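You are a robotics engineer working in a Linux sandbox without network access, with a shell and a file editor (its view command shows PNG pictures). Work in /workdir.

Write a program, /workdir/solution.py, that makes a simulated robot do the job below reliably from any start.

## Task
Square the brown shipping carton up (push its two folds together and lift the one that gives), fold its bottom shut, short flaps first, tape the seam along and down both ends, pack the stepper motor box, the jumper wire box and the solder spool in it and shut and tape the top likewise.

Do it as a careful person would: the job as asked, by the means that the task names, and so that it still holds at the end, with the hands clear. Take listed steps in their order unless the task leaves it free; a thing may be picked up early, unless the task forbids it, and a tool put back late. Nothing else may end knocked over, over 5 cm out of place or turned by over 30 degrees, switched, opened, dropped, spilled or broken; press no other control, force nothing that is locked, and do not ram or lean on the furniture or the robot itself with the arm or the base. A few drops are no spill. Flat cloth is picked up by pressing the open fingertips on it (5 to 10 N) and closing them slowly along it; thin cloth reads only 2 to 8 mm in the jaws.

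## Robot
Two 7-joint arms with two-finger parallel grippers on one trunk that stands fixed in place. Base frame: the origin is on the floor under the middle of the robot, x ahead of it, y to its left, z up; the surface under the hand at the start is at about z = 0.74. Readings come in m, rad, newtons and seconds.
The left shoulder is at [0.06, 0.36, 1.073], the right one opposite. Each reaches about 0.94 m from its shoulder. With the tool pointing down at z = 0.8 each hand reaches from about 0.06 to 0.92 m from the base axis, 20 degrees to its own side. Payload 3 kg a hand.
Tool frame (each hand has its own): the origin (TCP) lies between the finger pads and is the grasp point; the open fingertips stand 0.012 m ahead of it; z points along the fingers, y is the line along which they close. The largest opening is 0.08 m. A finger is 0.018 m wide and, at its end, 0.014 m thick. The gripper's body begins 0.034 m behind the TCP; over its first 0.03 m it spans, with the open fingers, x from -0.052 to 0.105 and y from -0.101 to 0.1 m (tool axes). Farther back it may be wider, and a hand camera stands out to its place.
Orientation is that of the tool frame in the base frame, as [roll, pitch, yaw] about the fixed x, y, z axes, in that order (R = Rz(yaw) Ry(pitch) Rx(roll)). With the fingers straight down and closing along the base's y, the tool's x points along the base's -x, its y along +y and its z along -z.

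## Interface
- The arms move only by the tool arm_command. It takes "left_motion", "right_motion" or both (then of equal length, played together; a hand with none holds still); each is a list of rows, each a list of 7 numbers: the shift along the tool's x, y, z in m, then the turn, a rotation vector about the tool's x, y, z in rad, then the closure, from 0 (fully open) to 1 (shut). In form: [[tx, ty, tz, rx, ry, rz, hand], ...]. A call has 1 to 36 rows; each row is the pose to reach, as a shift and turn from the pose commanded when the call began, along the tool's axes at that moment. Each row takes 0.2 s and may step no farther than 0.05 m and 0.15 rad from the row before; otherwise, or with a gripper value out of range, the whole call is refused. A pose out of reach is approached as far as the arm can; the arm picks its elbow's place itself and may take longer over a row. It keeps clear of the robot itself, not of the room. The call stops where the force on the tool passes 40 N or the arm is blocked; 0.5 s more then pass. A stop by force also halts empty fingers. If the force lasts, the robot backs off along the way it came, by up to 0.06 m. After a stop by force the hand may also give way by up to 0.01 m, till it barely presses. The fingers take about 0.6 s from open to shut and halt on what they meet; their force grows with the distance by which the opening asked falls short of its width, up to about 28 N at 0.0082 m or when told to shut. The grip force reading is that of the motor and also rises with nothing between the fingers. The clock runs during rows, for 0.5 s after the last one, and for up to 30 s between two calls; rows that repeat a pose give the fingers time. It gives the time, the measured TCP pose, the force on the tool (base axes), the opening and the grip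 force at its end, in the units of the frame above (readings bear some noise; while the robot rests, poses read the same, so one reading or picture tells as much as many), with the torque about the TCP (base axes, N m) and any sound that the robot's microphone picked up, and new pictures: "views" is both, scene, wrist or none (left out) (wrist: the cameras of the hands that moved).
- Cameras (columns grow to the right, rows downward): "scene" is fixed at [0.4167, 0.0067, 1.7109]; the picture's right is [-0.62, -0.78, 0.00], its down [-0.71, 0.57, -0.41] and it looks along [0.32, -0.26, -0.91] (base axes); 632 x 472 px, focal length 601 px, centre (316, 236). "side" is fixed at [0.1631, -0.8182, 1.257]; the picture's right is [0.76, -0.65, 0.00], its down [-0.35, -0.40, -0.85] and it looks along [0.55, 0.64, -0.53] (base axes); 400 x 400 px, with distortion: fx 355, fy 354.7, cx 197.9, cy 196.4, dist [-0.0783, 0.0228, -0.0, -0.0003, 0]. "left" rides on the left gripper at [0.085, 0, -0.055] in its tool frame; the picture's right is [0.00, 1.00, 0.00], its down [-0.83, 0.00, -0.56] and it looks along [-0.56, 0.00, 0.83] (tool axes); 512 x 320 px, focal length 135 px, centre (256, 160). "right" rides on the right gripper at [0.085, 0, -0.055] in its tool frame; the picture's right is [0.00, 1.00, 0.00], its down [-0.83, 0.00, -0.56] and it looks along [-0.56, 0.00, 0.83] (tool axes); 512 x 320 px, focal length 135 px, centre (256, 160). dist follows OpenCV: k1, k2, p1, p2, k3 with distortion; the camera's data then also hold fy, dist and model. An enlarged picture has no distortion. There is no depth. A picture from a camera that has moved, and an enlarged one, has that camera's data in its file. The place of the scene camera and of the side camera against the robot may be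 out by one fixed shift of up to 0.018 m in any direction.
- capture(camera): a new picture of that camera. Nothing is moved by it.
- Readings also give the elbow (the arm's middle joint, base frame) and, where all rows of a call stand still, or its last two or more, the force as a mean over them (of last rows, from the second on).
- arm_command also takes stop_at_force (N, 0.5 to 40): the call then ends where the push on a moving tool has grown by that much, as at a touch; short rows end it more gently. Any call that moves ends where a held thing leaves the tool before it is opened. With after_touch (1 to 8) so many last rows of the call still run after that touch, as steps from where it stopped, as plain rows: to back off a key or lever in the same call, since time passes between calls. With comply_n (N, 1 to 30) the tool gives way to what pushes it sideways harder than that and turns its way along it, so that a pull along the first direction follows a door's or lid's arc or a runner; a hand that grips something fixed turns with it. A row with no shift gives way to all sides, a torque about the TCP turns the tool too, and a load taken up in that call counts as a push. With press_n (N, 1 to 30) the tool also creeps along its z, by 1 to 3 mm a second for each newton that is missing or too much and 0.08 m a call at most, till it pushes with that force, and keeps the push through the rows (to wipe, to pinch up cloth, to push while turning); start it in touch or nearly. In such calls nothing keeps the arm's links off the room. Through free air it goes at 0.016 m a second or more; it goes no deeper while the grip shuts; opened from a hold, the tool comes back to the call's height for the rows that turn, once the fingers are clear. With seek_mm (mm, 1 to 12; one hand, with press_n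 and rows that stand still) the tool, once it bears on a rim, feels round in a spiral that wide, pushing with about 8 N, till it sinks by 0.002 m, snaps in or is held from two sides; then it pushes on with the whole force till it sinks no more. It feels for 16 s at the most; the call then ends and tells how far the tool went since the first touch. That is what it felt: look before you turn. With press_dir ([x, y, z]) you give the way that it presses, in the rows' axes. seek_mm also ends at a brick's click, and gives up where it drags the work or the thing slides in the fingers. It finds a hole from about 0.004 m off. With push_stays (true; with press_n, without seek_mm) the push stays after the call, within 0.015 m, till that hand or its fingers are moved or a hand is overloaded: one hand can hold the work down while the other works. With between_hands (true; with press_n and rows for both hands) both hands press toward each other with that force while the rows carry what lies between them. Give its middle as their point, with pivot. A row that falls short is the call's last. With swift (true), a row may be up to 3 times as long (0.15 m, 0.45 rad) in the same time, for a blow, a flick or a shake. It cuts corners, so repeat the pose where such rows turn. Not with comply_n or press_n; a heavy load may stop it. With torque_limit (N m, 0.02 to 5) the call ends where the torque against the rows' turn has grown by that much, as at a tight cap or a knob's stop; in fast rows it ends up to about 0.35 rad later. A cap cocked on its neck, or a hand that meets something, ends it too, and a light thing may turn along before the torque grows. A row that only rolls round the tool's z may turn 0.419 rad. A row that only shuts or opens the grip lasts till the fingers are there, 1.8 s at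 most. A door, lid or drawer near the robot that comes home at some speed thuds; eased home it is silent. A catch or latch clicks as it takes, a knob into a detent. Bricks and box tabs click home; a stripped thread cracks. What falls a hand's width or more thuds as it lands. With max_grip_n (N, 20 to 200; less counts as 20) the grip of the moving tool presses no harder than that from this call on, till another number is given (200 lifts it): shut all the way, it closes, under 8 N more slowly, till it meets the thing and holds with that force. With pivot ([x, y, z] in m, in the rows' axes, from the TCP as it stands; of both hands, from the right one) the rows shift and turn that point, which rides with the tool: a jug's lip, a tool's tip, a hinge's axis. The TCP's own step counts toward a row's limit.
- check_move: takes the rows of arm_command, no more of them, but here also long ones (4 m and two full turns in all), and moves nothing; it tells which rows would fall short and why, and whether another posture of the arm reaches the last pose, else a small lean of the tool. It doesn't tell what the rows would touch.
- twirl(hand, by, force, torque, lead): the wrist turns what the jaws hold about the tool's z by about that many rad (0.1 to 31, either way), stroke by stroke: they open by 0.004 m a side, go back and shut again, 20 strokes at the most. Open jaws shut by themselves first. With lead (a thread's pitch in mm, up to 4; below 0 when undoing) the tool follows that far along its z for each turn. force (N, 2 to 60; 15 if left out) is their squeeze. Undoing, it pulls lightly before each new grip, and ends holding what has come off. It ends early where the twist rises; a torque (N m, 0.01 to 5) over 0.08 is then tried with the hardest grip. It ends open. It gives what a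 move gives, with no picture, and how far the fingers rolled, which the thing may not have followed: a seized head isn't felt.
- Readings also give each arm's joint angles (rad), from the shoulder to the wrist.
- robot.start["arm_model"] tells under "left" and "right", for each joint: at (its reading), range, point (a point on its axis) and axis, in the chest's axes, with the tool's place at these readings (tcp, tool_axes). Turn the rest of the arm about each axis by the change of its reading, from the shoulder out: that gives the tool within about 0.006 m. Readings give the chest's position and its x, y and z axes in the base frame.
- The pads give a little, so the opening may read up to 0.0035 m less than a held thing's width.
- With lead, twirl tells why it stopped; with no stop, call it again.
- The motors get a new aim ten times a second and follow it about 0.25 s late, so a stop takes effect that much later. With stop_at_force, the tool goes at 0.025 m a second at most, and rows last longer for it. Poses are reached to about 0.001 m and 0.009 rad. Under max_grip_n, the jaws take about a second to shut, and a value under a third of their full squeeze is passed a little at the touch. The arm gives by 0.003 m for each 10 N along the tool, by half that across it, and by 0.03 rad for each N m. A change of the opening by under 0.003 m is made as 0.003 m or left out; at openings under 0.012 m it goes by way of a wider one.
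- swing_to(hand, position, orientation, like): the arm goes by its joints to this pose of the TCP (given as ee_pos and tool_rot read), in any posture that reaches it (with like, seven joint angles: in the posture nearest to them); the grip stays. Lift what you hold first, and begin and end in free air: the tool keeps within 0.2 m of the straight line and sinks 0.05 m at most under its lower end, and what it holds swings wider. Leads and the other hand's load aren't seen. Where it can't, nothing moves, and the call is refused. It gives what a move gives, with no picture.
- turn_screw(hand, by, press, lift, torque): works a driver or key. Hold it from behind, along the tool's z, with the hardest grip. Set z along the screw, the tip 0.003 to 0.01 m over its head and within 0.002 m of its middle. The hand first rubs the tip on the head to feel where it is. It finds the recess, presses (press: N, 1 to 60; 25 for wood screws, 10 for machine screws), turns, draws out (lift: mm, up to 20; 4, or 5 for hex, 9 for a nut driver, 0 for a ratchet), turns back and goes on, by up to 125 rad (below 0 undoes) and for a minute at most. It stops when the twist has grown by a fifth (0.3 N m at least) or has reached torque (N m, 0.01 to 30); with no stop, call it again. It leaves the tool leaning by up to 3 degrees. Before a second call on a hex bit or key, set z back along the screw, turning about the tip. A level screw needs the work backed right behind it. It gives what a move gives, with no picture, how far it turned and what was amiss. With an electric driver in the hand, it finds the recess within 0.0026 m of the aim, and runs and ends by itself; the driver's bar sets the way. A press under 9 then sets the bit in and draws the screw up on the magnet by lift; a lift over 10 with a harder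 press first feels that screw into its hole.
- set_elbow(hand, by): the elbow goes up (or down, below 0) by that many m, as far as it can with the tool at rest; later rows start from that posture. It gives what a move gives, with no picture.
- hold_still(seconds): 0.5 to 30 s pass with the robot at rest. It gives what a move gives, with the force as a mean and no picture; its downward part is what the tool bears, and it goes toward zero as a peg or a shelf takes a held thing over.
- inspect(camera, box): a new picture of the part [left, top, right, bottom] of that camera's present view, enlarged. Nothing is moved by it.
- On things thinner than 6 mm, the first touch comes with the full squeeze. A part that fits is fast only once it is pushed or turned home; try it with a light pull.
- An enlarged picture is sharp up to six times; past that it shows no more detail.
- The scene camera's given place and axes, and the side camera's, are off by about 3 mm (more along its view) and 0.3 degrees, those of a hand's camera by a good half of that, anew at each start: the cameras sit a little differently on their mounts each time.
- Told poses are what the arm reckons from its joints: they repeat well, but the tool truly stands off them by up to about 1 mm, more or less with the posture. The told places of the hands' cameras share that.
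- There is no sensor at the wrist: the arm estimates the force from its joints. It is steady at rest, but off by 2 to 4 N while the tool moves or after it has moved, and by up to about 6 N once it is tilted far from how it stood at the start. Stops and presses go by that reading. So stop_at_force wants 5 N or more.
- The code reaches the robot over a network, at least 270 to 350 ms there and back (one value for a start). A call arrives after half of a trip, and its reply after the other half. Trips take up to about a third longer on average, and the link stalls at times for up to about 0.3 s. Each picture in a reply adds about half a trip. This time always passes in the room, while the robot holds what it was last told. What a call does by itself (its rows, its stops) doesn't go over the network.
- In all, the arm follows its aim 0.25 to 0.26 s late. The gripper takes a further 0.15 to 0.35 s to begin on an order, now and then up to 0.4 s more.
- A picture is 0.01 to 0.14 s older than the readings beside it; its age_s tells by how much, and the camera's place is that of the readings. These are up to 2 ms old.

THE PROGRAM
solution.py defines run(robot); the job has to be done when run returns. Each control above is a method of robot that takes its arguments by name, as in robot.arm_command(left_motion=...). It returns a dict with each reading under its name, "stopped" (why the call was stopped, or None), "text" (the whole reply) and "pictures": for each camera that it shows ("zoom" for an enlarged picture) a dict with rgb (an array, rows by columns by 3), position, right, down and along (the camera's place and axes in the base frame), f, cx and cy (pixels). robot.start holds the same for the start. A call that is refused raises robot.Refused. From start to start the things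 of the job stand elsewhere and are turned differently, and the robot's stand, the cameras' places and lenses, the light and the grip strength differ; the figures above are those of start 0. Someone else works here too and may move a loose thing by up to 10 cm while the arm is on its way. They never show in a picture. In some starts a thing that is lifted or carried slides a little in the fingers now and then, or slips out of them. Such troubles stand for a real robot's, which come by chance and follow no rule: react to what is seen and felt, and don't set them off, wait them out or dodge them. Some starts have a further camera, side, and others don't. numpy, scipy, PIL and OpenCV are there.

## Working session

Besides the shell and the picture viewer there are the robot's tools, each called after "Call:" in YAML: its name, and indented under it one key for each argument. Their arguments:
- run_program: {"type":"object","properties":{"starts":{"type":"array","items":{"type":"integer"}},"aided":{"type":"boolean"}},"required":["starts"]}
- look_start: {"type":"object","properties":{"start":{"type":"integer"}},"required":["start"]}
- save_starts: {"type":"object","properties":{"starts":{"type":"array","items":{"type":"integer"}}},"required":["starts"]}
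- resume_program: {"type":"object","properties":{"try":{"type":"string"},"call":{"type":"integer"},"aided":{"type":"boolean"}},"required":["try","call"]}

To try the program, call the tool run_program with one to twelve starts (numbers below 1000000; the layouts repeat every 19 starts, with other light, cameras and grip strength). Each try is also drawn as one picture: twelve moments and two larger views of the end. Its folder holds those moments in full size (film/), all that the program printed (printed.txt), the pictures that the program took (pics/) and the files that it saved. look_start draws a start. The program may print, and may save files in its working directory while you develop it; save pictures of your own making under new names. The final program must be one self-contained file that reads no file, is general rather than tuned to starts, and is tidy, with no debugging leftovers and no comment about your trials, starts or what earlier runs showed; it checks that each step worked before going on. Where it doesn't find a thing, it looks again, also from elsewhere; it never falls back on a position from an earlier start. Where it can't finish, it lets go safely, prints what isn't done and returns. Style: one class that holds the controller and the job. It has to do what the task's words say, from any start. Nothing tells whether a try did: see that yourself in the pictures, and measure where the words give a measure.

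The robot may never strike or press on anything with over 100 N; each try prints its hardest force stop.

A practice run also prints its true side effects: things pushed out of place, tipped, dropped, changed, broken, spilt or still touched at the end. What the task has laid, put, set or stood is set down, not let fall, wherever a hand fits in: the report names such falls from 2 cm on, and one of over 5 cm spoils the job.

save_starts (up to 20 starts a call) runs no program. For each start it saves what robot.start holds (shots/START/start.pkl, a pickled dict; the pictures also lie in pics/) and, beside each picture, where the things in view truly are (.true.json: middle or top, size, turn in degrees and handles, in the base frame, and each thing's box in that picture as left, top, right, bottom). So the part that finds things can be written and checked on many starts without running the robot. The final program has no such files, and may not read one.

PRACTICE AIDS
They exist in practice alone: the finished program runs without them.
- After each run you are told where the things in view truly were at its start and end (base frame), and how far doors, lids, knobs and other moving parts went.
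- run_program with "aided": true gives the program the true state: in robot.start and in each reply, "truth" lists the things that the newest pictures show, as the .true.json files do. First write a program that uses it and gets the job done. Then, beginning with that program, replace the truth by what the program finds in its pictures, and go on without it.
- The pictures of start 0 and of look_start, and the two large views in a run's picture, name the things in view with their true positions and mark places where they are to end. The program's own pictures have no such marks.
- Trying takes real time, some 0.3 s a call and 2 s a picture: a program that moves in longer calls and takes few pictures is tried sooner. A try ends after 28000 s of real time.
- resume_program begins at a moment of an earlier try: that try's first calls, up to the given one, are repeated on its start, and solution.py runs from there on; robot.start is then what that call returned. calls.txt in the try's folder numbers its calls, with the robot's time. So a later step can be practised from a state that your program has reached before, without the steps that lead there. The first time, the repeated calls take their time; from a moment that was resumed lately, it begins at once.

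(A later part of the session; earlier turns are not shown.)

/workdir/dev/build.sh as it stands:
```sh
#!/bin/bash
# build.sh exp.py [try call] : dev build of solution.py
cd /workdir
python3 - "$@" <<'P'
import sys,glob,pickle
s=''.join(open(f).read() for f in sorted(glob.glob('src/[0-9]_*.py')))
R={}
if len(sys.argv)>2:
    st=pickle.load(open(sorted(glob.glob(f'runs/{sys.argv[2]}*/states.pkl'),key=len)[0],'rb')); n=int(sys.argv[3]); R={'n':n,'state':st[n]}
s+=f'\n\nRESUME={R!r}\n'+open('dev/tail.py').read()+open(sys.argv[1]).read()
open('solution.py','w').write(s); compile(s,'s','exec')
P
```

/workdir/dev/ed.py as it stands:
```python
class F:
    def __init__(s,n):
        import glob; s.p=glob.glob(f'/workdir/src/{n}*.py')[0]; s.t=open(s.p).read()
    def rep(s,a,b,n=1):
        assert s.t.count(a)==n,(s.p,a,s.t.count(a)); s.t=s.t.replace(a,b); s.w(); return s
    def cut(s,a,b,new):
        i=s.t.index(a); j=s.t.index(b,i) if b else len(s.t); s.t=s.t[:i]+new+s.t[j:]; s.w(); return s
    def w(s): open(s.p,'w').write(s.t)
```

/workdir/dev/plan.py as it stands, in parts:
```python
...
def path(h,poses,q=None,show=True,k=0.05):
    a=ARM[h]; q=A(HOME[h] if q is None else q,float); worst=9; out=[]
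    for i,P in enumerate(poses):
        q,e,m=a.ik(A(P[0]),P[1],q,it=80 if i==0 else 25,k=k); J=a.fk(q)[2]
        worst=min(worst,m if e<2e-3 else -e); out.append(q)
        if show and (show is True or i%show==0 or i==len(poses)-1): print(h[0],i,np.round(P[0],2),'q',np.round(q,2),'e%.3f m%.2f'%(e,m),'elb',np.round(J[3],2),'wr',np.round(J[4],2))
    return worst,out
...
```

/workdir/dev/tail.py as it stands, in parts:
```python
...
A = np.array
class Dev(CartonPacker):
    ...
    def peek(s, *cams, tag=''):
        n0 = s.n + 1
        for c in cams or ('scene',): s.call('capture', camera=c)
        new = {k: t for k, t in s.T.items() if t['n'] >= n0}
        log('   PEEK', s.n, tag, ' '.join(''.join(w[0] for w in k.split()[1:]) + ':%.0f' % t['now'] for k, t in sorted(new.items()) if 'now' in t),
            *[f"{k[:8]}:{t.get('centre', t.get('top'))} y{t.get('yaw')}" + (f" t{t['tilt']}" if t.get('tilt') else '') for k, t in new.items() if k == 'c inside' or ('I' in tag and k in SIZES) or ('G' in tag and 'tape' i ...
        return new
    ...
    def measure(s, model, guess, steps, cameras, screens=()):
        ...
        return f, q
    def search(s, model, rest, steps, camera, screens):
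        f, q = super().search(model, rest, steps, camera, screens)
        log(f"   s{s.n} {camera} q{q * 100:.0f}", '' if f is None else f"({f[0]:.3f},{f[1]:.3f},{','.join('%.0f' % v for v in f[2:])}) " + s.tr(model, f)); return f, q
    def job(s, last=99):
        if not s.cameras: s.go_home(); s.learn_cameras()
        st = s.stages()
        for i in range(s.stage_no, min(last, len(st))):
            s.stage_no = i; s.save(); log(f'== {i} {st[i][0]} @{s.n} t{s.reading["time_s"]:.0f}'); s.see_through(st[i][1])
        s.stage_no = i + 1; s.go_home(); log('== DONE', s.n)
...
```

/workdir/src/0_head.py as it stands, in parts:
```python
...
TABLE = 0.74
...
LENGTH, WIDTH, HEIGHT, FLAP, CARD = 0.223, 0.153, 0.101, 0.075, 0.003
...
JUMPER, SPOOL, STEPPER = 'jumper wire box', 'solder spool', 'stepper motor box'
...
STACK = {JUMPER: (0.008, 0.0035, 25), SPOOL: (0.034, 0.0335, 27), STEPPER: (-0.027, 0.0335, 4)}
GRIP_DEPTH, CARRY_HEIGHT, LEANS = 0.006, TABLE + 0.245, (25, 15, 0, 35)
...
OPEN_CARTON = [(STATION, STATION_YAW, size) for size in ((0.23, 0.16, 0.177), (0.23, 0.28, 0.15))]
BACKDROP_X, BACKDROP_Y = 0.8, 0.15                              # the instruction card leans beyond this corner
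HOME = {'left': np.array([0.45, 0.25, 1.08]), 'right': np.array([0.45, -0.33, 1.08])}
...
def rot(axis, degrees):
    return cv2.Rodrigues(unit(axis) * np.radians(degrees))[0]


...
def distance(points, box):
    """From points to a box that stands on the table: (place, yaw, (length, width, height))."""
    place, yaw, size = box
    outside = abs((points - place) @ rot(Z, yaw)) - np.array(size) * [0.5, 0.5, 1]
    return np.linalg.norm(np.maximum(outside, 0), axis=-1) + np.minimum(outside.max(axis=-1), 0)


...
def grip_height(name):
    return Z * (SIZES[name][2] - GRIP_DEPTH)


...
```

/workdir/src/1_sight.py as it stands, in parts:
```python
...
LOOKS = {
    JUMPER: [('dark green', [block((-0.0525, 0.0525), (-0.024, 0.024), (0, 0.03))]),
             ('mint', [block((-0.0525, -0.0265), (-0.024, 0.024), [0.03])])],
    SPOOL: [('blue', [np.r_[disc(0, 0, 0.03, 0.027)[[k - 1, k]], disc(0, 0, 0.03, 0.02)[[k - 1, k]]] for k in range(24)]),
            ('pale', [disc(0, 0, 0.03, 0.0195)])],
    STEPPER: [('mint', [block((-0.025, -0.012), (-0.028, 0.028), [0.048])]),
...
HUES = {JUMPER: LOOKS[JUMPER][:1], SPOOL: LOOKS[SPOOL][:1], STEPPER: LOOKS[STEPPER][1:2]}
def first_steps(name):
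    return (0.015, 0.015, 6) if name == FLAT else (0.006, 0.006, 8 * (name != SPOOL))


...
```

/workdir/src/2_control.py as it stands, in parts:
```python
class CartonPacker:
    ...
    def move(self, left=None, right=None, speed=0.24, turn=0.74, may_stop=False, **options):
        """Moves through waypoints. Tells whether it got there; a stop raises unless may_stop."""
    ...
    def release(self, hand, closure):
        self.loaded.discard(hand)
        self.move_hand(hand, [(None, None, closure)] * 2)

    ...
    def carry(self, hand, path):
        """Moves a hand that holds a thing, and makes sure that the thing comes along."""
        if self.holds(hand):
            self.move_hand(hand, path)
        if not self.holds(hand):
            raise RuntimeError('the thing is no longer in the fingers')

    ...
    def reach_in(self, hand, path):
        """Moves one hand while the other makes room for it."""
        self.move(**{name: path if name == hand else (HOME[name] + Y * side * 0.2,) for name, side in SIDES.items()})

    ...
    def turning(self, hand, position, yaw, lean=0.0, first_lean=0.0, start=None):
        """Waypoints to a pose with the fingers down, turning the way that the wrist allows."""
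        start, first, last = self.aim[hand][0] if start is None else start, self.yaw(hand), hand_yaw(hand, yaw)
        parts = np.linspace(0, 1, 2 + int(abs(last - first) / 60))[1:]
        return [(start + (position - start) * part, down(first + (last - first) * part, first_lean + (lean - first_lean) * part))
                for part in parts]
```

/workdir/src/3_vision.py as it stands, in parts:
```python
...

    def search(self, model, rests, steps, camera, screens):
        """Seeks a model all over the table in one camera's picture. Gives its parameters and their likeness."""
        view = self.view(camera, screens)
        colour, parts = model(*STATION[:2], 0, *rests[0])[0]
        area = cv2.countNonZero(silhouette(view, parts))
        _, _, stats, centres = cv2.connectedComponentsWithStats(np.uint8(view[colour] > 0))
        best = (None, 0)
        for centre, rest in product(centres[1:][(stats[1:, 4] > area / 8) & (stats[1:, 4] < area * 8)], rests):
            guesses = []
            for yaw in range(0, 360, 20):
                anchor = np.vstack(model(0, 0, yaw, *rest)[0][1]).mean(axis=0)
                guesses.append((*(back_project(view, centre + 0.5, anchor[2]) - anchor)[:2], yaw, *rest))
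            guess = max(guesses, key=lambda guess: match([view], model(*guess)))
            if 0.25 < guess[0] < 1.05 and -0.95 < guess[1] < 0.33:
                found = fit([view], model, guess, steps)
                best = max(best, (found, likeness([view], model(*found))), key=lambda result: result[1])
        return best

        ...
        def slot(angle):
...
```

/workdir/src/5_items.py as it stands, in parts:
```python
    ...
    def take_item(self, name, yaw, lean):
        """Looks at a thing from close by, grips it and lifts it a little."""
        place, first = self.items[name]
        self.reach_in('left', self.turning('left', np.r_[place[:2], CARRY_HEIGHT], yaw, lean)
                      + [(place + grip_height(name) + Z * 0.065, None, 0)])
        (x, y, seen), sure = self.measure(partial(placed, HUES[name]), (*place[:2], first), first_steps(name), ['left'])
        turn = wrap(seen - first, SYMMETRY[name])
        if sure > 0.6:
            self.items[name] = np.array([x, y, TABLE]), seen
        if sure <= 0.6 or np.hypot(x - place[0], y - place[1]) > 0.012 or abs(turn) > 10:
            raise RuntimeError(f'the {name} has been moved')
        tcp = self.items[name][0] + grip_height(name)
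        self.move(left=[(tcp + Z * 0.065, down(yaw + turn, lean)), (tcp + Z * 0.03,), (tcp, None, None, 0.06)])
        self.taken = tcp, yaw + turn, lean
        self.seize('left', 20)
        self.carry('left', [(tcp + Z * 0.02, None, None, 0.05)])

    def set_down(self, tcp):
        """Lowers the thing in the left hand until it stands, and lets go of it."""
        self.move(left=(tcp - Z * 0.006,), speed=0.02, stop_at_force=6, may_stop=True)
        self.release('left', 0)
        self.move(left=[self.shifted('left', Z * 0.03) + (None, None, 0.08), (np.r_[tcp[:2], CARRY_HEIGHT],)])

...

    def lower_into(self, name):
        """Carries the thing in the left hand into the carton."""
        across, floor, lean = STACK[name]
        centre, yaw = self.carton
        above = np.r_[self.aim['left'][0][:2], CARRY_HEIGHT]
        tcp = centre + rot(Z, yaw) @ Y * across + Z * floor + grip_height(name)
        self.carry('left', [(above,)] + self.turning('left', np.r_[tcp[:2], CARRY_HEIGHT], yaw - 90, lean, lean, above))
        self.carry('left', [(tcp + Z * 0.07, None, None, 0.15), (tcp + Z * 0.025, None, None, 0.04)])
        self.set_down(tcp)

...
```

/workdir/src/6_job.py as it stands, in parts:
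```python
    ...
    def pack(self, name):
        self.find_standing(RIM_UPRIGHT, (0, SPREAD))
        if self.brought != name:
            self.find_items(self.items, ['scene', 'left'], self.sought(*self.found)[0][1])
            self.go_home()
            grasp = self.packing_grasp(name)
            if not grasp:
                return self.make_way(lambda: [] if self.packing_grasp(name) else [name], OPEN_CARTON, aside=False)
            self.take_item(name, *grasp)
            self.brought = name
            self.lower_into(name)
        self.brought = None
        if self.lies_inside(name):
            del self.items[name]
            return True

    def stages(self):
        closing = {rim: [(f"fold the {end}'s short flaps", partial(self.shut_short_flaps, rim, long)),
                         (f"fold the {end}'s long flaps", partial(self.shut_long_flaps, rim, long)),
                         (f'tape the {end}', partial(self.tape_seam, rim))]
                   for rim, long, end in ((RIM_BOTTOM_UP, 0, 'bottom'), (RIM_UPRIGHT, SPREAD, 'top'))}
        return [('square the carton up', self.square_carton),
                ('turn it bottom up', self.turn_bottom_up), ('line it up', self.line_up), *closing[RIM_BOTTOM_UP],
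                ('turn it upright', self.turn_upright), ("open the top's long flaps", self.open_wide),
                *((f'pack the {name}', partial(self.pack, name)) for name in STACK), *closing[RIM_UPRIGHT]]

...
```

```bash
cd /workdir; python3 - <<'E'
import sys; sys.path.insert(0,'dev')
from ed import F
F('0').rep("BACKDROP_X, BACKDROP_Y","BENCH = np.array([0.65, -0.31, TABLE]), 0, (0.8, 1.28, 0.1)    # where things are sought\nBACKDROP_X, BACKDROP_Y")
F('3').rep('''    def search(self, model, rests, steps, camera, screens):
        """Seeks a model all over the table in one camera's picture.''','''    def search(self, model, rests, steps, camera, screens, within=BENCH):
        """Seeks a model all over a box's floor in one camera's picture.''').rep("if 0.25 < guess[0] < 1.05 and -0.95 < guess[1] < 0.33:","if distance(np.r_[guess[:2], TABLE], within) < 0:")
F('5').rep("""partial(placed, HUES[name]), (*place[:2], first), first_steps(name), ['left'])""","""model, (*place[:2], first), first_steps(name), ['left'])""").rep("""        place, first = self.items[name]
        self.reach_in('left',""","""        place, first = self.items[name]
        model = partial(placed, HUES[name], height=place[2] - TABLE)
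        self.reach_in('left',""").rep("self.items[name] = np.array([x, y, TABLE]), seen","self.items[name] = np.array([x, y, place[2]]), seen").cut("    def lower_into(self, name):",None,'''    def slot(self, name):
        """Where a thing belongs in the carton."""
        return self.carton[0] + rot(Z, self.carton[1]) @ Y * STACK[name][0] + Z * STACK[name][1]

    def lower_into(self, name):
        """Carries the thing in the left hand into the carton."""
        tcp, lean = self.slot(name) + grip_height(name), STACK[name][2]
        above = np.r_[self.aim['left'][0][:2], CARRY_HEIGHT]
        self.carry('left', [(above,)] + self.turning('left', np.r_[tcp[:2], CARRY_HEIGHT], self.carton[1] - 90, lean, self.taken[2], above))
        self.carry('left', [(tcp + Z * 0.075, None, None, 0.15), (tcp + Z * 0.045, None, None, 0.04)])
        self.set_down(tcp)

    def find_inside(self, name):
        """Looks down into the carton. Gives the thing's (place, yaw) if it lies in there."""
        (centre, yaw), slot = self.carton, self.slot(name)
        model, steps = partial(placed, LOOKS[name]), (*first_steps(name), 0)
        self.move(left=self.turning('left', np.r_[slot[:2], CARRY_HEIGHT], yaw - 90, STACK[name][2]))
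        found, sure = self.measure(model, [(*slot[:2], yaw + turn, slot[2] - TABLE) for turn in range(0, 360, 90)], steps, ['left'])
        if sure < 0.65:
            floors = [(0.0035 + 0.03 * layer,) for layer in range(list(STACK).index(name) + 1)]
            found, sure = self.search(model, floors, steps, 'left', (), (centre, yaw, (LENGTH, WIDTH, HEIGHT)))
        if sure > (0.6 if name == STEPPER else 0.25):           # the stepper box has its colours in common with the others
            return np.r_[found[:2], TABLE + found[3]], found[2]
        return None
''')
F('6').cut("            self.brought = name\n","    def stages(",'''            self.brought = name
            self.lower_into(name)
        inside = self.find_inside(name)
        if not inside:
            self.brought = None
            return False
        along, across, _ = (inside[0] - self.slot(name)) @ rot(Z, self.carton[1])
        if name == JUMPER or abs(across) < 0.009 or abs(along) > 0.022:
            del self.items[name]
            return True
        self.items[name] = inside
        self.take_item(name, self.carton[1] - 90, np.interp(STACK[name][0] + across, *zip(STACK[STEPPER][::2], STACK[SPOOL][::2])))
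        self.lower_into(name)

''')
s=open('dev/tail.py').read().replace("def search(s, model, rest, steps, camera, screens):\n        f, q = super().search(model, rest, steps, camera, screens)","def search(s, model, rest, steps, camera, *a):\n        f, q = super().search(model, rest, steps, camera, *a)")
open('dev/tail.py','w').write(s)
E
sed -n '/def pack/,/def stages/p' src/6_job.py; grep -a "^== " runs/074_start22/log.txt
```

```text
    def pack(self, name):
        self.find_standing(RIM_UPRIGHT, (0, SPREAD))
        if self.brought != name:
            self.find_items(self.items, ['scene', 'left'], self.sought(*self.found)[0][1])
            self.go_home()
            grasp = self.packing_grasp(name)
            if not grasp:
                return self.make_way(lambda: [] if self.packing_grasp(name) else [name], OPEN_CARTON, aside=False)
            self.take_item(name, *grasp)
            self.brought = name
            self.lower_into(name)
        inside = self.find_inside(name)
        if not inside:
            self.brought = None
            return False
        along, across, _ = (inside[0] - self.slot(name)) @ rot(Z, self.carton[1])
        if name == JUMPER or abs(across) < 0.009 or abs(along) > 0.022:
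            del self.items[name]
            return True
        self.items[name] = inside
        self.take_item(name, self.carton[1] - 90, np.interp(STACK[name][0] + across, *zip(STACK[STEPPER][::2], STACK[SPOOL][::2])))
        self.lower_into(name)

    def stages(self):
== 0 square the carton up @6 t5
== 1 turn it bottom up @134 t220
== 2 line it up @153 t248
== 3 fold the bottom's short flaps @171 t278
== 4 fold the bottom's long flaps @189 t313
== 5 tape the bottom @206 t339
== 6 turn it upright @262 t453
== 7 open the top's long flaps @291 t501
== 8 pack the jumper wire box @307 t525
== 9 pack the solder spool @328 t560
== 10 pack the stepper motor box @350 t593
== 11 fold the top's short flaps @370 t627
== 12 fold the top's long flaps @391 t663
== 13 tape the top @408 t688
== DONE 448
```

```bash
cd /workdir; sed -i 's/abs(along) > 0.022/abs(along) > 0.014/' src/6_job.py; cat > dev/drop.py <<'E'
def inject(b, drops):
    real = b.lower_into
    def lower_into(name):
        if name not in drops: return real(name)
        along, across, turn = drops.pop(name); c, yaw = b.carton; lean = STACK[name][2]
        above = np.r_[b.aim['left'][0][:2], CARRY_HEIGHT]; p = c + rot(Z, yaw) @ A([along, across, 0])
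        b.carry('left', [(above,)] + b.turning('left', np.r_[p[:2], CARRY_HEIGHT], yaw - 90 + turn, lean, lean, above))
        b.release('left', 0); b.peek('left', tag='I'); raise RuntimeError('INJECTED')
    b.lower_into = lower_into
E
cat dev/drop.py > dev/e.py; cat >> dev/e.py <<'E'
def main(b):
    inject(b, {JUMPER: (0.012, 0.0, 8), SPOOL: (0.005, 0.003, 0), STEPPER: (0.004, 0.03, 5)}); b.job()
E
dev/build.sh dev/e.py 074_start22 307
```

```text
(no output)
```

Call:
resume_program:
  try: "074_start22"
  call: 307
  aided: true

```text
start 22: the program crashed; ended at 527 s after 0 calls; force stops 0; side effects: none; picture: runs/077_start22/film.png
truly, at the start (base frame, m): brown shipping carton middle [0.566, -0.167, 0.742], turned -85.0 degrees; stepper motor box middle [0.548, 0.081, 0.764], turned -117.0 degrees; brown shipping carton inside top [0.521, -0.17, 0.818], turned -85.0 degrees; jumper wire box middle [0.809, 0.116, 0.755], turned 179.0 degrees; solder spool middle [0.715, -0.063, 0.755], turned 126.0 degrees; brown shipping carton back wall middle [0.578, -0.316, 0.751], turned to 178.0 degrees (shut 90.0, open 0.0); brown shipping carton back top flap middle [0.666, -0.309, 0.751], turned to 0.0 degrees (shut 90.0, open 0.0); brown shipping carton right wall middle [0.581, -0.351, 0.744], turned to 2.0 degrees (shut 90.0, open 0.0); brown shipping carton back bottom flap middle [0.489, -0.323, 0.751], turned to 0.0 degrees (shut 90.0, open 0.0); brown shipping carton right top flap middle [0.665, -0.344, 0.744], turned to -0.0 degrees (shut 90.0, open 0.0); brown shipping carton right bottom flap middle [0.496, -0.358, 0.744], turned to -0.0 degrees (shut 90.0, open 0.0); brown shipping carton front top flap middle [0.654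, -0.159, 0.742], turned to 0.0 degrees (shut 90.0, open 0.0); brown shipping carton left wall middle [0.563, -0.132, 0.748], turned to 2.0 degrees (shut 90.0, open 0.0); brown shipping carton front bottom flap middle [0.477, -0.174, 0.742], turned to 0.0 degrees (shut 90.0, open 0.0); brown shipping carton left top flap middle [0.648, -0.125, 0.748], turned to 0.0 degrees (shut 90.0, open 0.0); brown shipping carton left bottom flap middle [0.478, -0.138, 0.748], turned to 0.0 degrees (shut 90.0, open 0.0)
truly, at the end (base frame, m): brown shipping carton middle [0.549, 0.032, 0.792], turned 20.0 degrees; stepper motor box middle [0.741, 0.071, 0.764], turned 135.0 degrees; brown shipping carton inside top [0.575, -0.04, 0.748], turned 20.0 degrees; jumper wire box middle [0.781, 0.2, 0.755], turned 90.0 degrees; solder spool middle [0.681, 0.21, 0.755], turned -104.0 degrees; brown shipping carton front top flap middle [0.538, 0.061, 0.865], turned to -55.6 degrees (shut 90.0, open 0.0); brown shipping carton left top flap middle [0.473, -0.078, 0.877], turned to 0.2 degrees (shut 90.0, open 0.0); brown shipping carton back top flap middle [0.619, -0.14, 0.865], turned to -55.4 degrees (shut 90.0, open 0.0); purple resistor block middle [0.612, 0.368, 0.765], turned -90.0 degrees; brown shipping carton left wall middle [0.473, -0.078, 0.792], turned to 87.4 degrees (shut 90.0, open 0.0); transistor block middle [0.612, 0.42, 0.766], turned -90.0 degrees; brown shipping carton back wall middle [0.608, -0.11, 0.792], turned to 92.6 degrees (shut 90.0, open 0.0); brown shipping carton right top flap middle [0.683, 0.0, 0.877], turned to 0.0 degrees (shut 90.0, open 0.0); blue resistor block middle [0.682, 0.368, 0.765], turned -90.0 degrees; block holder middle [0.647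, 0.42, 0.748], turned -90.0 degrees; capacitor block middle [0.682, 0.42, 0.766], turned -90.0 degrees
truly, parts that move: brown shipping carton back wall turns from 90 (shut) to 0 (open) degrees: 178 at the start, 48.6 to 178 on the way, 92.6 at the end; brown shipping carton back top flap turns from 90 (shut) to 0 (open) degrees: 0 at the start, -109.5 to 1.5 on the way, -55.4 at the end; brown shipping carton right wall turns from 90 (shut) to 0 (open) degrees: 2 at the start, 2 to 131.4 on the way, 87.4 at the end; brown shipping carton back bottom flap turns from 90 (shut) to 0 (open) degrees: 0 at the start, -0.9 to 90.4 on the way, 90.4 at the end; brown shipping carton right top flap turns from 90 (shut) to 0 (open) degrees: -0 at the start, -0 to -0 on the way, 0 at the end; brown shipping carton right bottom flap turns from 90 (shut) to 0 (open) degrees: -0 at the start, -0 to 160.9 on the way, 93.3 at the end; brown shipping carton front top flap turns from 90 (shut) to 0 (open) degrees: 0 at the start, -109.9 to 1.4 on the way, -55.6 at the end; brown shipping carton left wall turns from 90 (shut) to 0 (open) degrees: 2 at the start, 2 to 131.4 on the way, 87.4 at the end
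e_no = i; s.save(); log(f'== {i} {st[i][0]} @{s.n} t{s.reading["time_s"]:.0f}'); s.see_through(st[i][1])
                    ~~~~~~^^
  File "solution.py", line 1388, in save
    s.states[s.n] = pickle.dumps({k: v for k, v in s.__dict__.items() if k not in ('robot', 'reading', 'T', 'n', 'states', 'pend', 'views', 'sought', 'vlog')})
                    ~~~~~~~~~~~~^^^^^^^^^^^^^^^^^^^^^^^^^^^^^^^^^^^^^^^^^^^^^^^^^^^^^^^^^^^^^^^^^^^^^^^^^^^^^^^^^^^^^^^^^^^^^^^^^^^^^^^^^^^^^^^^^^^^^^^^^^^^^^^
AttributeError: Can't get local object 'inject.<locals>.lower_into'

During handling of the above exception, another exception occurred:

Traceback (most recent call last):
  File "solution.py", line 1494, in run
    log(traceback.format_exc()[-500:]); b.peek('scene', 'left', 'right', tag='IG')
                                        ~~~~~~^^^^^^^^^^^^^^^^^^^^^^^^^^^^^^^^^^^^
  File "solution.py", line 1414, in peek
    for c in cams or ('scene',): s.call('capture', camera=c)
                                 ~~~~~~^^^^^^^^^^^^^^^^^^^^^
  File "solution.py", line 1400, in call
    s.save(); s.n += 1
    ~~~~~~^^
  File "solution.py", line 1388, in save
    s.states[s.n] = pickle.dumps({k: v for k, v in s.__dict__.items() if k not in ('robot', 'reading', 'T', 'n', 'states', 'pend', 'views', 'sought', 'vlog')})
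                    ~~~~~~~~~~~~^^^^^^^^^^^^^^^^^^^^^^^^^^^^^^^^^^^^^^^^^^^^^^^^^^^^^^^^^^^^^^^^^^^^^^^^^^^^^^^^^^^^^^^^^^^^^^^^^^^^^^^^^^^^^^^^^^^^^^^^^^^^^^^
AttributeError: Can't get local object 'inject.<locals>.lower_into'

During handling of the above exception, another exception occurred:

Traceback (most recent call last):
  File "solution.py", line 1495, in run
    finally: b.finish()
             ~~~~~~~~^^
  File "solution.py", line 1411, in finish
    s.save(); pickle.dump(s.states, open('states.pkl', 'wb'))
    ~~~~~~^^
  File "solution.py", line 1388, in save
    s.states[s.n] = pickle.dumps({k: v for k, v in s.__dict__.items() if k not in ('robot', 'reading', 'T', 'n', 'states', 'pend', 'views', 'sought', 'vlog')})
                    ~~~~~~~~~~~~^^^^^^^^^^^^^^^^^^^^^^^^^^^^^^^^^^^^^^^^^^^^^^^^^^^^^^^^^^^^^^^^^^^^^^^^^^^^^^^^^^^^^^^^^^^^^^^^^^^^^^^^^^^^^^^^^^^^^^^^^^^^^^^
AttributeError: Can't get local object 'inject.<locals>.lower_into'
```

```bash
cd /workdir; sed -i "s/'sought', 'vlog')})/'sought', 'vlog') and not callable(v)})/" dev/tail.py; dev/build.sh dev/e.py 074_start22 307
```

```text
(no output)
```

Call:
resume_program:
  try: "074_start22"
  call: 307
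  aided: true

```text
start 22: the program ran to its end; ended at 898 s after 232 calls; force stops 9, the hardest at 48 N; side effects: spares carton back top is still touched; spares carton front top is still touched; boxed stepper was dropped, not set down; boxed jumpers was dropped, not set down; solder spool was dropped, not set down; stepper motor box was let fall 18 cm into its place; picture: runs/078_start22/film.png
truly, at the start (base frame, m): brown shipping carton middle [0.566, -0.167, 0.742], turned -85.0 degrees; stepper motor box middle [0.548, 0.081, 0.764], turned -117.0 degrees; brown shipping carton inside top [0.521, -0.17, 0.818], turned -85.0 degrees; jumper wire box middle [0.809, 0.116, 0.755], turned 179.0 degrees; solder spool middle [0.715, -0.063, 0.755], turned 126.0 degrees; brown shipping carton back wall middle [0.578, -0.316, 0.751], turned to 178.0 degrees (shut 90.0, open 0.0); brown shipping carton back top flap middle [0.666, -0.309, 0.751], turned to 0.0 degrees (shut 90.0, open 0.0); brown shipping carton right wall middle [0.581, -0.351, 0.744], turned to 2.0 degrees (shut 90.0, open 0.0); brown shipping carton back bottom flap middle [0.489, -0.323, 0.751], turned to 0.0 degrees (shut 90.0, open 0.0); brown shipping carton right top flap middle [0.665, -0.344, 0.744], turned to -0.0 degrees (shut 90.0, open 0.0); brown shipping carton right bottom flap middle [0.496, -0.358, 0.744], turned to -0.0 degrees (shut 90.0, open 0.0); brown shipping carton front top flap middle [0.654, -0.159, 0.742], turned to 0.0 degrees (shut 90.0, open 0.0); brown shipping carton left wall middle [0.563, -0.132, 0.748], turned to 2.0 degrees (shut 90.0, open 0.0); brown shipping carton front bottom flap middle [0.477, -0.174, 0.742], turned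 to 0.0 degrees (shut 90.0, open 0.0); brown shipping carton left top flap middle [0.648, -0.125, 0.748], turned to 0.0 degrees (shut 90.0, open 0.0); brown shipping carton left bottom flap middle [0.478, -0.138, 0.748], turned to 0.0 degrees (shut 90.0, open 0.0)
truly, at the end (base frame, m): brown shipping carton middle [0.554, 0.008, 0.792], turned 22.0 degrees; stepper motor box middle [0.531, -0.068, 0.775], turned -160.0 degrees; brown shipping carton inside top [0.582, -0.063, 0.748], turned 22.0 degrees; jumper wire box middle [0.599, -0.052, 0.761], turned -148.0 degrees; solder spool middle [0.584, -0.021, 0.791], turned -161.0 degrees; brown shipping carton back top flap middle [0.614, -0.123, 0.88], turned to 14.4 degrees (shut 90.0, open 0.0); brown shipping carton front top flap middle [0.554, 0.008, 0.881], turned to 0.7 degrees (shut 90.0, open 0.0); brown shipping carton back wall middle [0.617, -0.132, 0.792], turned to 92.5 degrees (shut 90.0, open 0.0); brown shipping carton right top flap middle [0.655, -0.035, 0.832], turned to 100.1 degrees (shut 90.0, open 0.0); brown shipping carton left top flap middle [0.514, -0.089, 0.852], turned to 69.7 degrees (shut 90.0, open 0.0); brown shipping carton front bottom flap middle [0.568, -0.027, 0.742], turned to 90.0 degrees (shut 90.0, open 0.0); brown shipping carton back bottom flap middle [0.603, -0.096, 0.742], turned to 90.0 degrees (shut 90.0, open 0.0); brown shipping carton right wall middle [0.689, -0.02, 0.792], turned to 87.5 degrees (shut 90.0, open 0.0); brown shipping carton left wall middle [0.482, -0.104, 0.792], turned to 87.5 degrees (shut 90.0, open 0.0); brown shipping carton right bottom flap middle [0.654, -0.035, 0.745], turned to 89.7 degrees (shut 90.0, open 0.0); brown shipping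 carton left bottom flap middle [0.517, -0.088, 0.745], turned to 89.7 degrees (shut 90.0, open 0.0)
truly, parts that move: brown shipping carton back wall turns from 90 (shut) to 0 (open) degrees: 178 at the start, 92.5 to 178 on the way, 92.5 at the end; brown shipping carton back top flap turns from 90 (shut) to 0 (open) degrees: 0 at the start, -55.4 to 14.6 on the way, 14.4 at the end; brown shipping carton right wall turns from 90 (shut) to 0 (open) degrees: 2 at the start, 2 to 87.5 on the way, 87.5 at the end; brown shipping carton back bottom flap turns from 90 (shut) to 0 (open) degrees: 0 at the start, 0 to 90.4 on the way, 90 at the end; brown shipping carton right top flap turns from 90 (shut) to 0 (open) degrees: -0 at the start, -0 to 168.3 on the way, 100.1 at the end; brown shipping carton right bottom flap turns from 90 (shut) to 0 (open) degrees: -0 at the start, -0 to 93.3 on the way, 89.7 at the end; brown shipping carton front top flap turns from 90 (shut) to 0 (open) degrees: 0 at the start, -55.6 to 0.7 on the way, 0.7 at the end; brown shipping carton left wall turns from 90 (shut) to 0 (open) degrees: 2 at the start, 2 to 87.5 on the way, 87.5 at the end
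```

```bash
cd /workdir; grep -av "go_home\|meas slr\|conf slr\|meas sl " runs/078_start22/log.txt | cut -c1-190 | head -110
```

```text
== 8 pack the jumper wire box @307 t526
#317 t538 reach_in |l e[0,0,0] F[-2,1,0] |r e[0,0,0] F[1,-1,-1]
   m318 take l q85 (0.781,0.200,-360) d3 jumper w err(-0,-0,0.0)
#319 t540 take_item |l e[0,0,0] F[-3,0,1]
#320 t543 seize |l e[0,0,0] F[-3,1,1] gap47.0
#321 t544 take_item |l e[-1,0,0] F[-2,1,0] gap47.0
#322 t550 lower_into |l e[0,0,1] F[-1,-1,0] gap47.0
#323 t551 release |l e[0,0,0] F[-1,-1,0] heard: thud
   PEEK 324 I bbf:90 btf:-55 bw:93 fbf:90 ftf:-56 lbf:90 ltf:0 lw:87 rbf:90 rtf:-0 rw:87 stepper :[0.741, 0.071, 0.764] y135.0 c inside:[0.575, -0.04, 0.748] y20.0 jumper w:[0.592, -0.033, 0
!! Starting over, since INJECTED.
#325 t554 back_off |l e[0,0,0] F[-1,-1,0] |r e[0,0,0] F[2,1,-1]
#332 t566 find_inside |l e[0,1,0] F[-1,-2,-1]
   m333 find l q78 (0.593,-0.034,119,0) d16 jumper w err(1,-1,-0.9) tilt4
== 9 pack the solder spool @333 t566
#343 t578 reach_in |l e[0,0,1] F[0,1,-2] |r e[0,0,0] F[0,-1,0]
   m344 take l q85 (0.682,0.211,-210) d2 solder s err(1,1,0.0)
#345 t581 take_item |l e[0,0,0] F[-1,0,-1]
#346 t583 seize |l e[0,0,0] F[-1,0,-1] gap53.2
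#347 t584 take_item |l e[0,0,0] F[0,1,-2] gap53.2
#348 t588 lower_into |l e[0,0,0] F[1,0,-2] gap52.9
#349 t589 release |l e[0,0,1] F[0,-1,-1] heard: thud
   PEEK 350 I bbf:90 btf:-55 bw:93 fbf:90 ftf:-56 lbf:90 ltf:0 lw:87 rbf:90 rtf:-0 rw:87 stepper :[0.741, 0.071, 0.764] y135.0 c inside:[0.575, -0.04, 0.748] y20.0 jumper w:[0.592, -0.032, 0
!! Starting over, since INJECTED.
#351 t592 back_off |l e[0,-1,0] F[0,0,-1] |r e[0,0,0] F[0,-2,0]
#358 t601 find_inside |l e[1,0,1] F[-1,1,0]
   m359 find l q64 (0.581,-0.034,21,0) d31 solder s err(1,-1,-0.1) tilt5
   s360 left q63 (0.581,-0.034,40,0) solder s err(1,-1,0.0) tilt5
#361 t605 reach_in |l e[0,-1,1] F[-1,1,0] |r e[0,0,0] F[-2,-1,-1]
   m362 take l q75 (0.581,-0.034,40) d0 solder s err(1,-1,0.0) tilt5
#363 t608 take_item |l e[0,-1,1] F[-2,0,-1]
#364 t610 seize |l e[0,-1,0] F[-1,0,-1] gap53.2
#365 t611 take_item |l e[0,0,0] F[-1,-1,-3] gap53.2
#366 t614 lower_into |l e[0,0,0] F[-1,0,-2] gap53.2
#367 t616 lower_into |l e[0,0,-1] F[-1,-1,-1] gap53.2
#368 t620 set_down |l e[0,0,0] F[0,0,-1] gap53.2 stopped in row 13 (left hand): the force on the tool changed by as much as was asked; the commanded pose now lies on the row's line, as far 
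#369 t621 release |l e[0,0,0] F[0,0,0]
#370 t623 set_down |l e[0,0,0] F[-2,0,-2]
#377 t634 find_inside |l e[0,0,0] F[-1,-1,-2]
   m378 find l q76 (0.571,-0.005,20,0) d1 solder s err(2,-2,0.2) tilt4
== 10 pack the stepper motor box @378 t634
#386 t647 reach_in |l e[1,0,0] F[0,0,-2] |r e[-1,0,0] F[0,0,-2]
   m387 take l q93 (0.741,0.070,-315) d2 stepper  err(0,-1,-0.4)
#388 t649 take_item |l e[0,0,0] F[-2,-1,-1]
#389 t651 seize |l e[0,0,0] F[-3,0,0] gap55.4
#390 t652 take_item |l e[0,0,0] F[-1,-1,-4] gap55.4
#391 t656 lower_into |l e[1,0,0] F[0,-2,-5] gap55.4
#392 t658 release |l e[1,0,0] F[-1,-2,-3] heard: thud
   PEEK 393 I bbf:90 btf:-55 bw:93 fbf:90 ftf:-55 lbf:90 ltf:0 lw:87 rbf:90 rtf:-0 rw:87 stepper :[0.524, -0.046, 0.775] y-142.0 t90 c inside:[0.574, -0.039, 0.748] y20.0 jumper w:[0.593, -0
!! Starting over, since INJECTED.
#394 t660 back_off |l e[0,0,0] F[-1,0,-2] |r e[0,0,0] F[0,1,0]
#401 t672 find_inside |l e[0,1,1] F[0,-1,-2]
   m402 find l q53 (0.580,-0.037,172,0) d26 stepper  err(56,9,43.8) tilt90
   s403 left q77 (0.525,-0.051,44,0) stepper  err(1,-5,-84.1) tilt90
== 11 fold the top's short flaps @403 t672
#409 t685 fold_short_f |l e[1,0,0] F[-2,1,0] |r e[0,-1,0] F[0,-1,-2]
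#413 t688 fold_short_f |l e[0,-1,0] F[-1,0,-2] |r e[-1,-1,0] F[0,1,-2]
#414 t692 fold_short_f |l e[-1,-1,3] F[-3,-1,4] |r e[2,0,2] F[1,3,3]
#415 t694 fold_short_f |l e[-3,-2,1] F[-6,-2,2] |r e[11,3,18] F[15,6,29]
#417 t703 fold_short_f |l e[0,0,0] F[-2,0,0] |r e[1,0,-1] F[0,-1,-1]
== 12 fold the top's long flaps @423 t710
#427 t719 fold_long_fl |l e[0,0,-1] F[-6,3,0] |r e[0,0,0] F[-1,2,0]
#431 t722 fold_long_fl |l e[0,0,0] F[-4,2,-1] |r e[0,0,0] F[-1,2,-1]
!! Starting over, since a move was cut short (stopped in row 11 (left hand): the force on the tool passed its limit at 46 N (the readings are from after the stop); the commanded pose is now 
#432 t725 fold_long_fl |l e[0,0,0] F[-8,8,-2] |r e[0,0,0] F[2,-2,2] stopped in row 11 (left hand): the force on the tool passed its limit at 46 N (the readings are from after the stop); the 
#433 t727 back_off |l e[0,-3,-1] F[-5,2,-1] |r e[0,-1,-1] F[0,3,1]
#440 t739 fold_long_fl |l e[0,0,0] F[-4,2,-1] |r e[1,0,0] F[0,2,-1]
#444 t742 fold_long_fl |l e[-1,-1,0] F[-4,2,0] |r e[0,1,0] F[-1,0,-1]
!! Starting over, since a move was cut short (stopped in row 11 (left hand): the force on the tool passed its limit at 48 N (the readings are from after the stop); the commanded pose is now 
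#445 t745 fold_long_fl |l e[0,0,0] F[-5,5,0] |r e[0,0,0] F[-2,0,1] stopped in row 11 (left hand): the force on the tool passed its limit at 48 N (the readings are from after the stop); the c
#446 t747 back_off |l e[1,-1,0] F[-4,1,-2] |r e[0,2,-1] F[-1,2,0]
#453 t761 fold_long_fl |l e[0,-1,0] F[-5,2,-1] |r e[0,1,-1] F[-2,2,1]
#457 t765 fold_long_fl |l e[0,0,0] F[-4,0,-2] |r e[0,0,1] F[-1,3,-2]
!! Starting over, since a move was cut short (stopped in row 11 (left hand): the force on the tool passed its limit at 44 N (the readings are from after the stop); the commanded pose is now 
#458 t768 fold_long_fl |l e[0,0,0] F[-7,4,-2] |r e[0,0,0] F[-1,-2,1] stopped in row 11 (left hand): the force on the tool passed its limit at 44 N (the readings are from after the stop); the
#459 t770 back_off |l e[1,-1,-1] F[-5,3,-3] |r e[-1,1,-1] F[0,4,-1]
#466 t785 fold_long_fl |l e[0,0,0] F[-6,2,-1] |r e[0,0,1] F[-1,2,0]
#470 t787 fold_long_fl |l e[0,0,0] F[-6,2,-2] |r e[0,0,-1] F[0,2,-1]
!! Starting over, since a move was cut short (stopped in row 11 (left hand): the force on the tool passed its limit at 45 N (the readings are from after the stop); the commanded pose is now 
#471 t790 fold_long_fl |l e[0,0,0] F[-8,4,-2] |r e[0,0,0] F[0,-2,2] stopped in row 11 (left hand): the force on the tool passed its limit at 45 N (the readings are from after the stop); the 
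#472 t792 back_off |l e[1,-1,0] F[-5,2,-3] |r e[-1,1,-1] F[0,2,-1]
#479 t805 fold_long_fl |l e[0,0,0] F[-5,2,-1] |r e[0,0,0] F[0,2,0]
#483 t808 fold_long_fl |l e[0,-1,0] F[-2,2,-2] |r e[0,0,0] F[0,3,-1]
!! Starting over, since a move was cut short (stopped in row 11 (left hand): the force on the tool passed its limit at 48 N (the readings are from after the stop); the commanded pose is now 
#484 t811 fold_long_fl |l e[0,0,0] F[-6,6,-1] |r e[0,0,0] F[-1,-3,1] stopped in row 11 (left hand): the force on the tool passed its limit at 48 N (the readings are from after the stop); the
#485 t813 back_off |l e[0,-1,0] F[-5,2,-4] |r e[0,0,-1] F[0,1,0]
#492 t826 fold_long_fl |l e[0,-1,0] F[-5,2,-2] |r e[0,0,0] F[-2,2,0]
#496 t829 fold_long_fl |l e[0,0,0] F[-5,2,-2] |r e[0,0,0] F[-2,2,-1]
!! Starting over, since a move was cut short (stopped in row 11 (left hand): the force on the tool passed its limit at 45 N (the readings are from after the stop); the commanded pose is now 
#497 t832 fold_long_fl |l e[0,0,0] F[-6,6,-2] |r e[0,0,0] F[-1,-1,1] stopped in row 11 (left hand): the force on the tool passed its limit at 45 N (the readings are from after the stop); the
#498 t834 back_off |l e[1,-1,0] F[-4,2,-3] |r e[0,1,0] F[-1,2,-2]
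#505 t848 fold_long_fl |l e[0,0,0] F[-5,3,-3] |r e[0,0,0] F[-2,4,0]
#509 t851 fold_long_fl |l e[0,0,1] F[-5,2,-3] |r e[-1,0,0] F[1,2,-2]
!! Starting over, since a move was cut short (stopped in row 11 (left hand): the force on the tool passed its limit at 45 N (the readings are from after the stop); the commanded pose is now 
#510 t854 fold_long_fl |l e[0,0,0] F[-6,6,-1] |r e[0,0,0] F[0,-1,1] stopped in row 11 (left hand): the force on the tool passed its limit at 45 N (the readings are from after the stop); the 
#511 t856 back_off |l e[1,-1,-1] F[-4,2,-2] |r e[0,0,0] F[1,1,-1]
#518 t870 fold_long_fl |l e[0,0,0] F[-3,2,-3] |r e[0,0,0] F[-3,0,-1]
#522 t872 fold_long_fl |l e[-1,0,0] F[-4,4,-1] |r e[-1,0,1] F[-3,4,0]
!! Starting over, since a move was cut short (stopped in row 11 (left hand): the force on the tool passed its limit at 47 N (the readings are from after the stop); the commanded pose is now 
#523 t876 fold_long_fl |l e[0,0,0] F[-6,5,-3] |r e[0,0,0] F[0,-2,2] stopped in row 11 (left hand): the force on the tool passed its limit at 47 N (the readings are from after the stop); the 
#524 t878 back_off |l e[0,-1,0] F[-4,3,-2] |r e[0,1,0] F[0,3,-1]
#531 t890 fold_long_fl |l e[0,0,-1] F[-5,2,-2] |r e[0,0,0] F[-1,2,-1]
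#535 t893 fold_long_fl |l e[0,0,0] F[-4,1,-1] |r e[0,1,0] F[-1,1,0]
!! Starting over, since a move was cut short (stopped in row 11 (left hand): the force on the tool passed its limit at 43 N (the readings are from after the stop); the commanded pose is now 
                                                                                  ~~~~~^^
  File "solution.py", line 1483, in job
    s.stage_no = i; s.save(); log(f'== {i} {st[i][0]} @{s.n} t{s.reading["time_s"]:.0f}'); s.see_through(st[i][1])
                                                                                           ~~~~~~~~~~~~~^^^^^^^^^^
  File "solution.py", line 1351, in see_through
    raise RuntimeError('it failed again and again')
RuntimeError: it failed again and again
```

```bash
cd /workdir; for f in runs/0[5-7]*/log.txt; do grep -a -B2 "has been moved" $f | grep -a "^   m" | sed "s|^|${f:5:12} |" | cut -c1-130; done | grep -av "074_start19.*m69" | head -40
```

```text
057_start10/    m22 take l q93 (0.753,0.014,266) d61 jumper w err(-1,2,-1.3)
057_start5/l    m289 take l q40 (0.670,0.298,-180) d140 jumper w err(-148,164,-2.5)
066_start7/l    m367 conf r q87 (0.601,-0.539,194,0) d10 tape gun err(-9,4,-2.2)
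066_start7/l    m433 conf r q38 (0.521,-0.467,244,90) d49 tape gun err(11,23,11.8) TRUE90 tilt90
066_start7/l    m440 conf r q39 (0.521,-0.469,-116,90) d47 tape gun err(11,21,12.3) TRUE90 tilt90
066_start7/l    m447 conf r q40 (0.522,-0.468,-116,90) d47 tape gun err(11,21,11.7) TRUE90 tilt90
066_start7/l    m454 conf r q39 (0.521,-0.469,-116,90) d47 tape gun err(10,20,12.2) TRUE90 tilt90
066_start7/l    m461 conf r q38 (0.521,-0.468,-116,90) d48 tape gun err(11,22,12.4) TRUE90 tilt90
066_start7/l    m468 conf r q40 (0.522,-0.470,-116,90) d46 tape gun err(12,20,12.0) TRUE90 tilt90
066_start7/l    m475 conf r q38 (0.522,-0.468,-115,90) d48 tape gun err(12,22,12.5) TRUE90 tilt90
066_start7/l    m482 conf r q40 (0.520,-0.471,-116,90) d46 tape gun err(10,19,12.2) TRUE90 tilt90
066_start7/l    m489 conf r q40 (0.522,-0.468,-116,90) d47 tape gun err(12,22,11.6) TRUE90 tilt90
067_start7/l    m433 conf r q43 (0.593,-0.340,301,180,0,0) d1 tape gun err(5,-1,2.0) tilt176 dz6
067_start7/l    m440 conf r q44 (0.593,-0.340,-59,180,0,0) d1 tape gun err(6,-1,2.4) tilt176 dz6
067_start7/l    m447 conf r q42 (0.593,-0.340,-59,180,0,0) d1 tape gun err(5,-1,1.8) tilt176 dz6
070_start16/    m251 conf r q39 (0.756,-0.317,181,270,-25,0) d12 tape gun err(-16,3,5.4) tilt90 dz2
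070_start17/    m294 take l q91 (0.772,0.143,-355) d58 jumper w err(0,1,0.0)
070_start4/l    m290 take l q92 (0.833,0.215,-360) d52 jumper w err(1,3,1.3)
072_start1/l    m172 conf slr q68 (0.576,-0.039,2,1,130,-24) d28 standing err(-2,1,-87.8) T bw:90
072_start1/l    m183 conf slr q69 (0.577,-0.039,-1,-0,129,-28) d27 standing err(-1,1,89.0) T bw:90
072_start1/l    m194 conf slr q69 (0.579,-0.037,-4,-2,128,-28) d24 standing err(1,3,86.3) T bw:90
072_start1/l    m205 conf slr q69 (0.578,-0.038,-3,-1,129,-28) d25 standing err(0,2,87.4) T bw:90
072_start1/l    m216 conf slr q69 (0.578,-0.038,-3,-1,128,-28) d25 standing err(-0,2,87.0) T bw:90
072_start1/l    m227 conf slr q69 (0.577,-0.038,-1,-0,128,-29) d26 standing err(-1,2,89.0) T bw:90
072_start1/l    m238 conf slr q69 (0.578,-0.039,-5,-3,128,-27) d24 standing err(0,1,85.2) T bw:90
072_start1/l    m249 conf slr q69 (0.577,-0.039,-0,0,129,-29) d27 standing err(-1,1,89.8) T bw:90
072_start1/l    m260 conf slr q69 (0.577,-0.040,-1,1,129,-29) d27 standing err(-1,0,89.4) T bw:90
074_start14/    m293 take l q95 (0.846,0.199,-180) d62 jumper w err(-1,0,0.2)
074_start19/    m200 conf r q46 (0.683,-0.618,56,270,23,0) d6 tape gun err(-26,34,22.4) tilt0 dz0
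074_start25/    m40 take l q49 (0.557,0.055,-18) d44 stepper  err(-8,12,-79.1)
074_start25/    m106 take l q85 (0.745,0.038,-135) d13 stepper  err(-1,2,-0.2)
074_start26/    m256 take l q97 (0.674,0.240,44) d61 jumper w err(0,0,-0.0)
074_start27/    m353 take l q0 (0.729,0.326,-450) d144 solder s err(-159,61,0.0)
```

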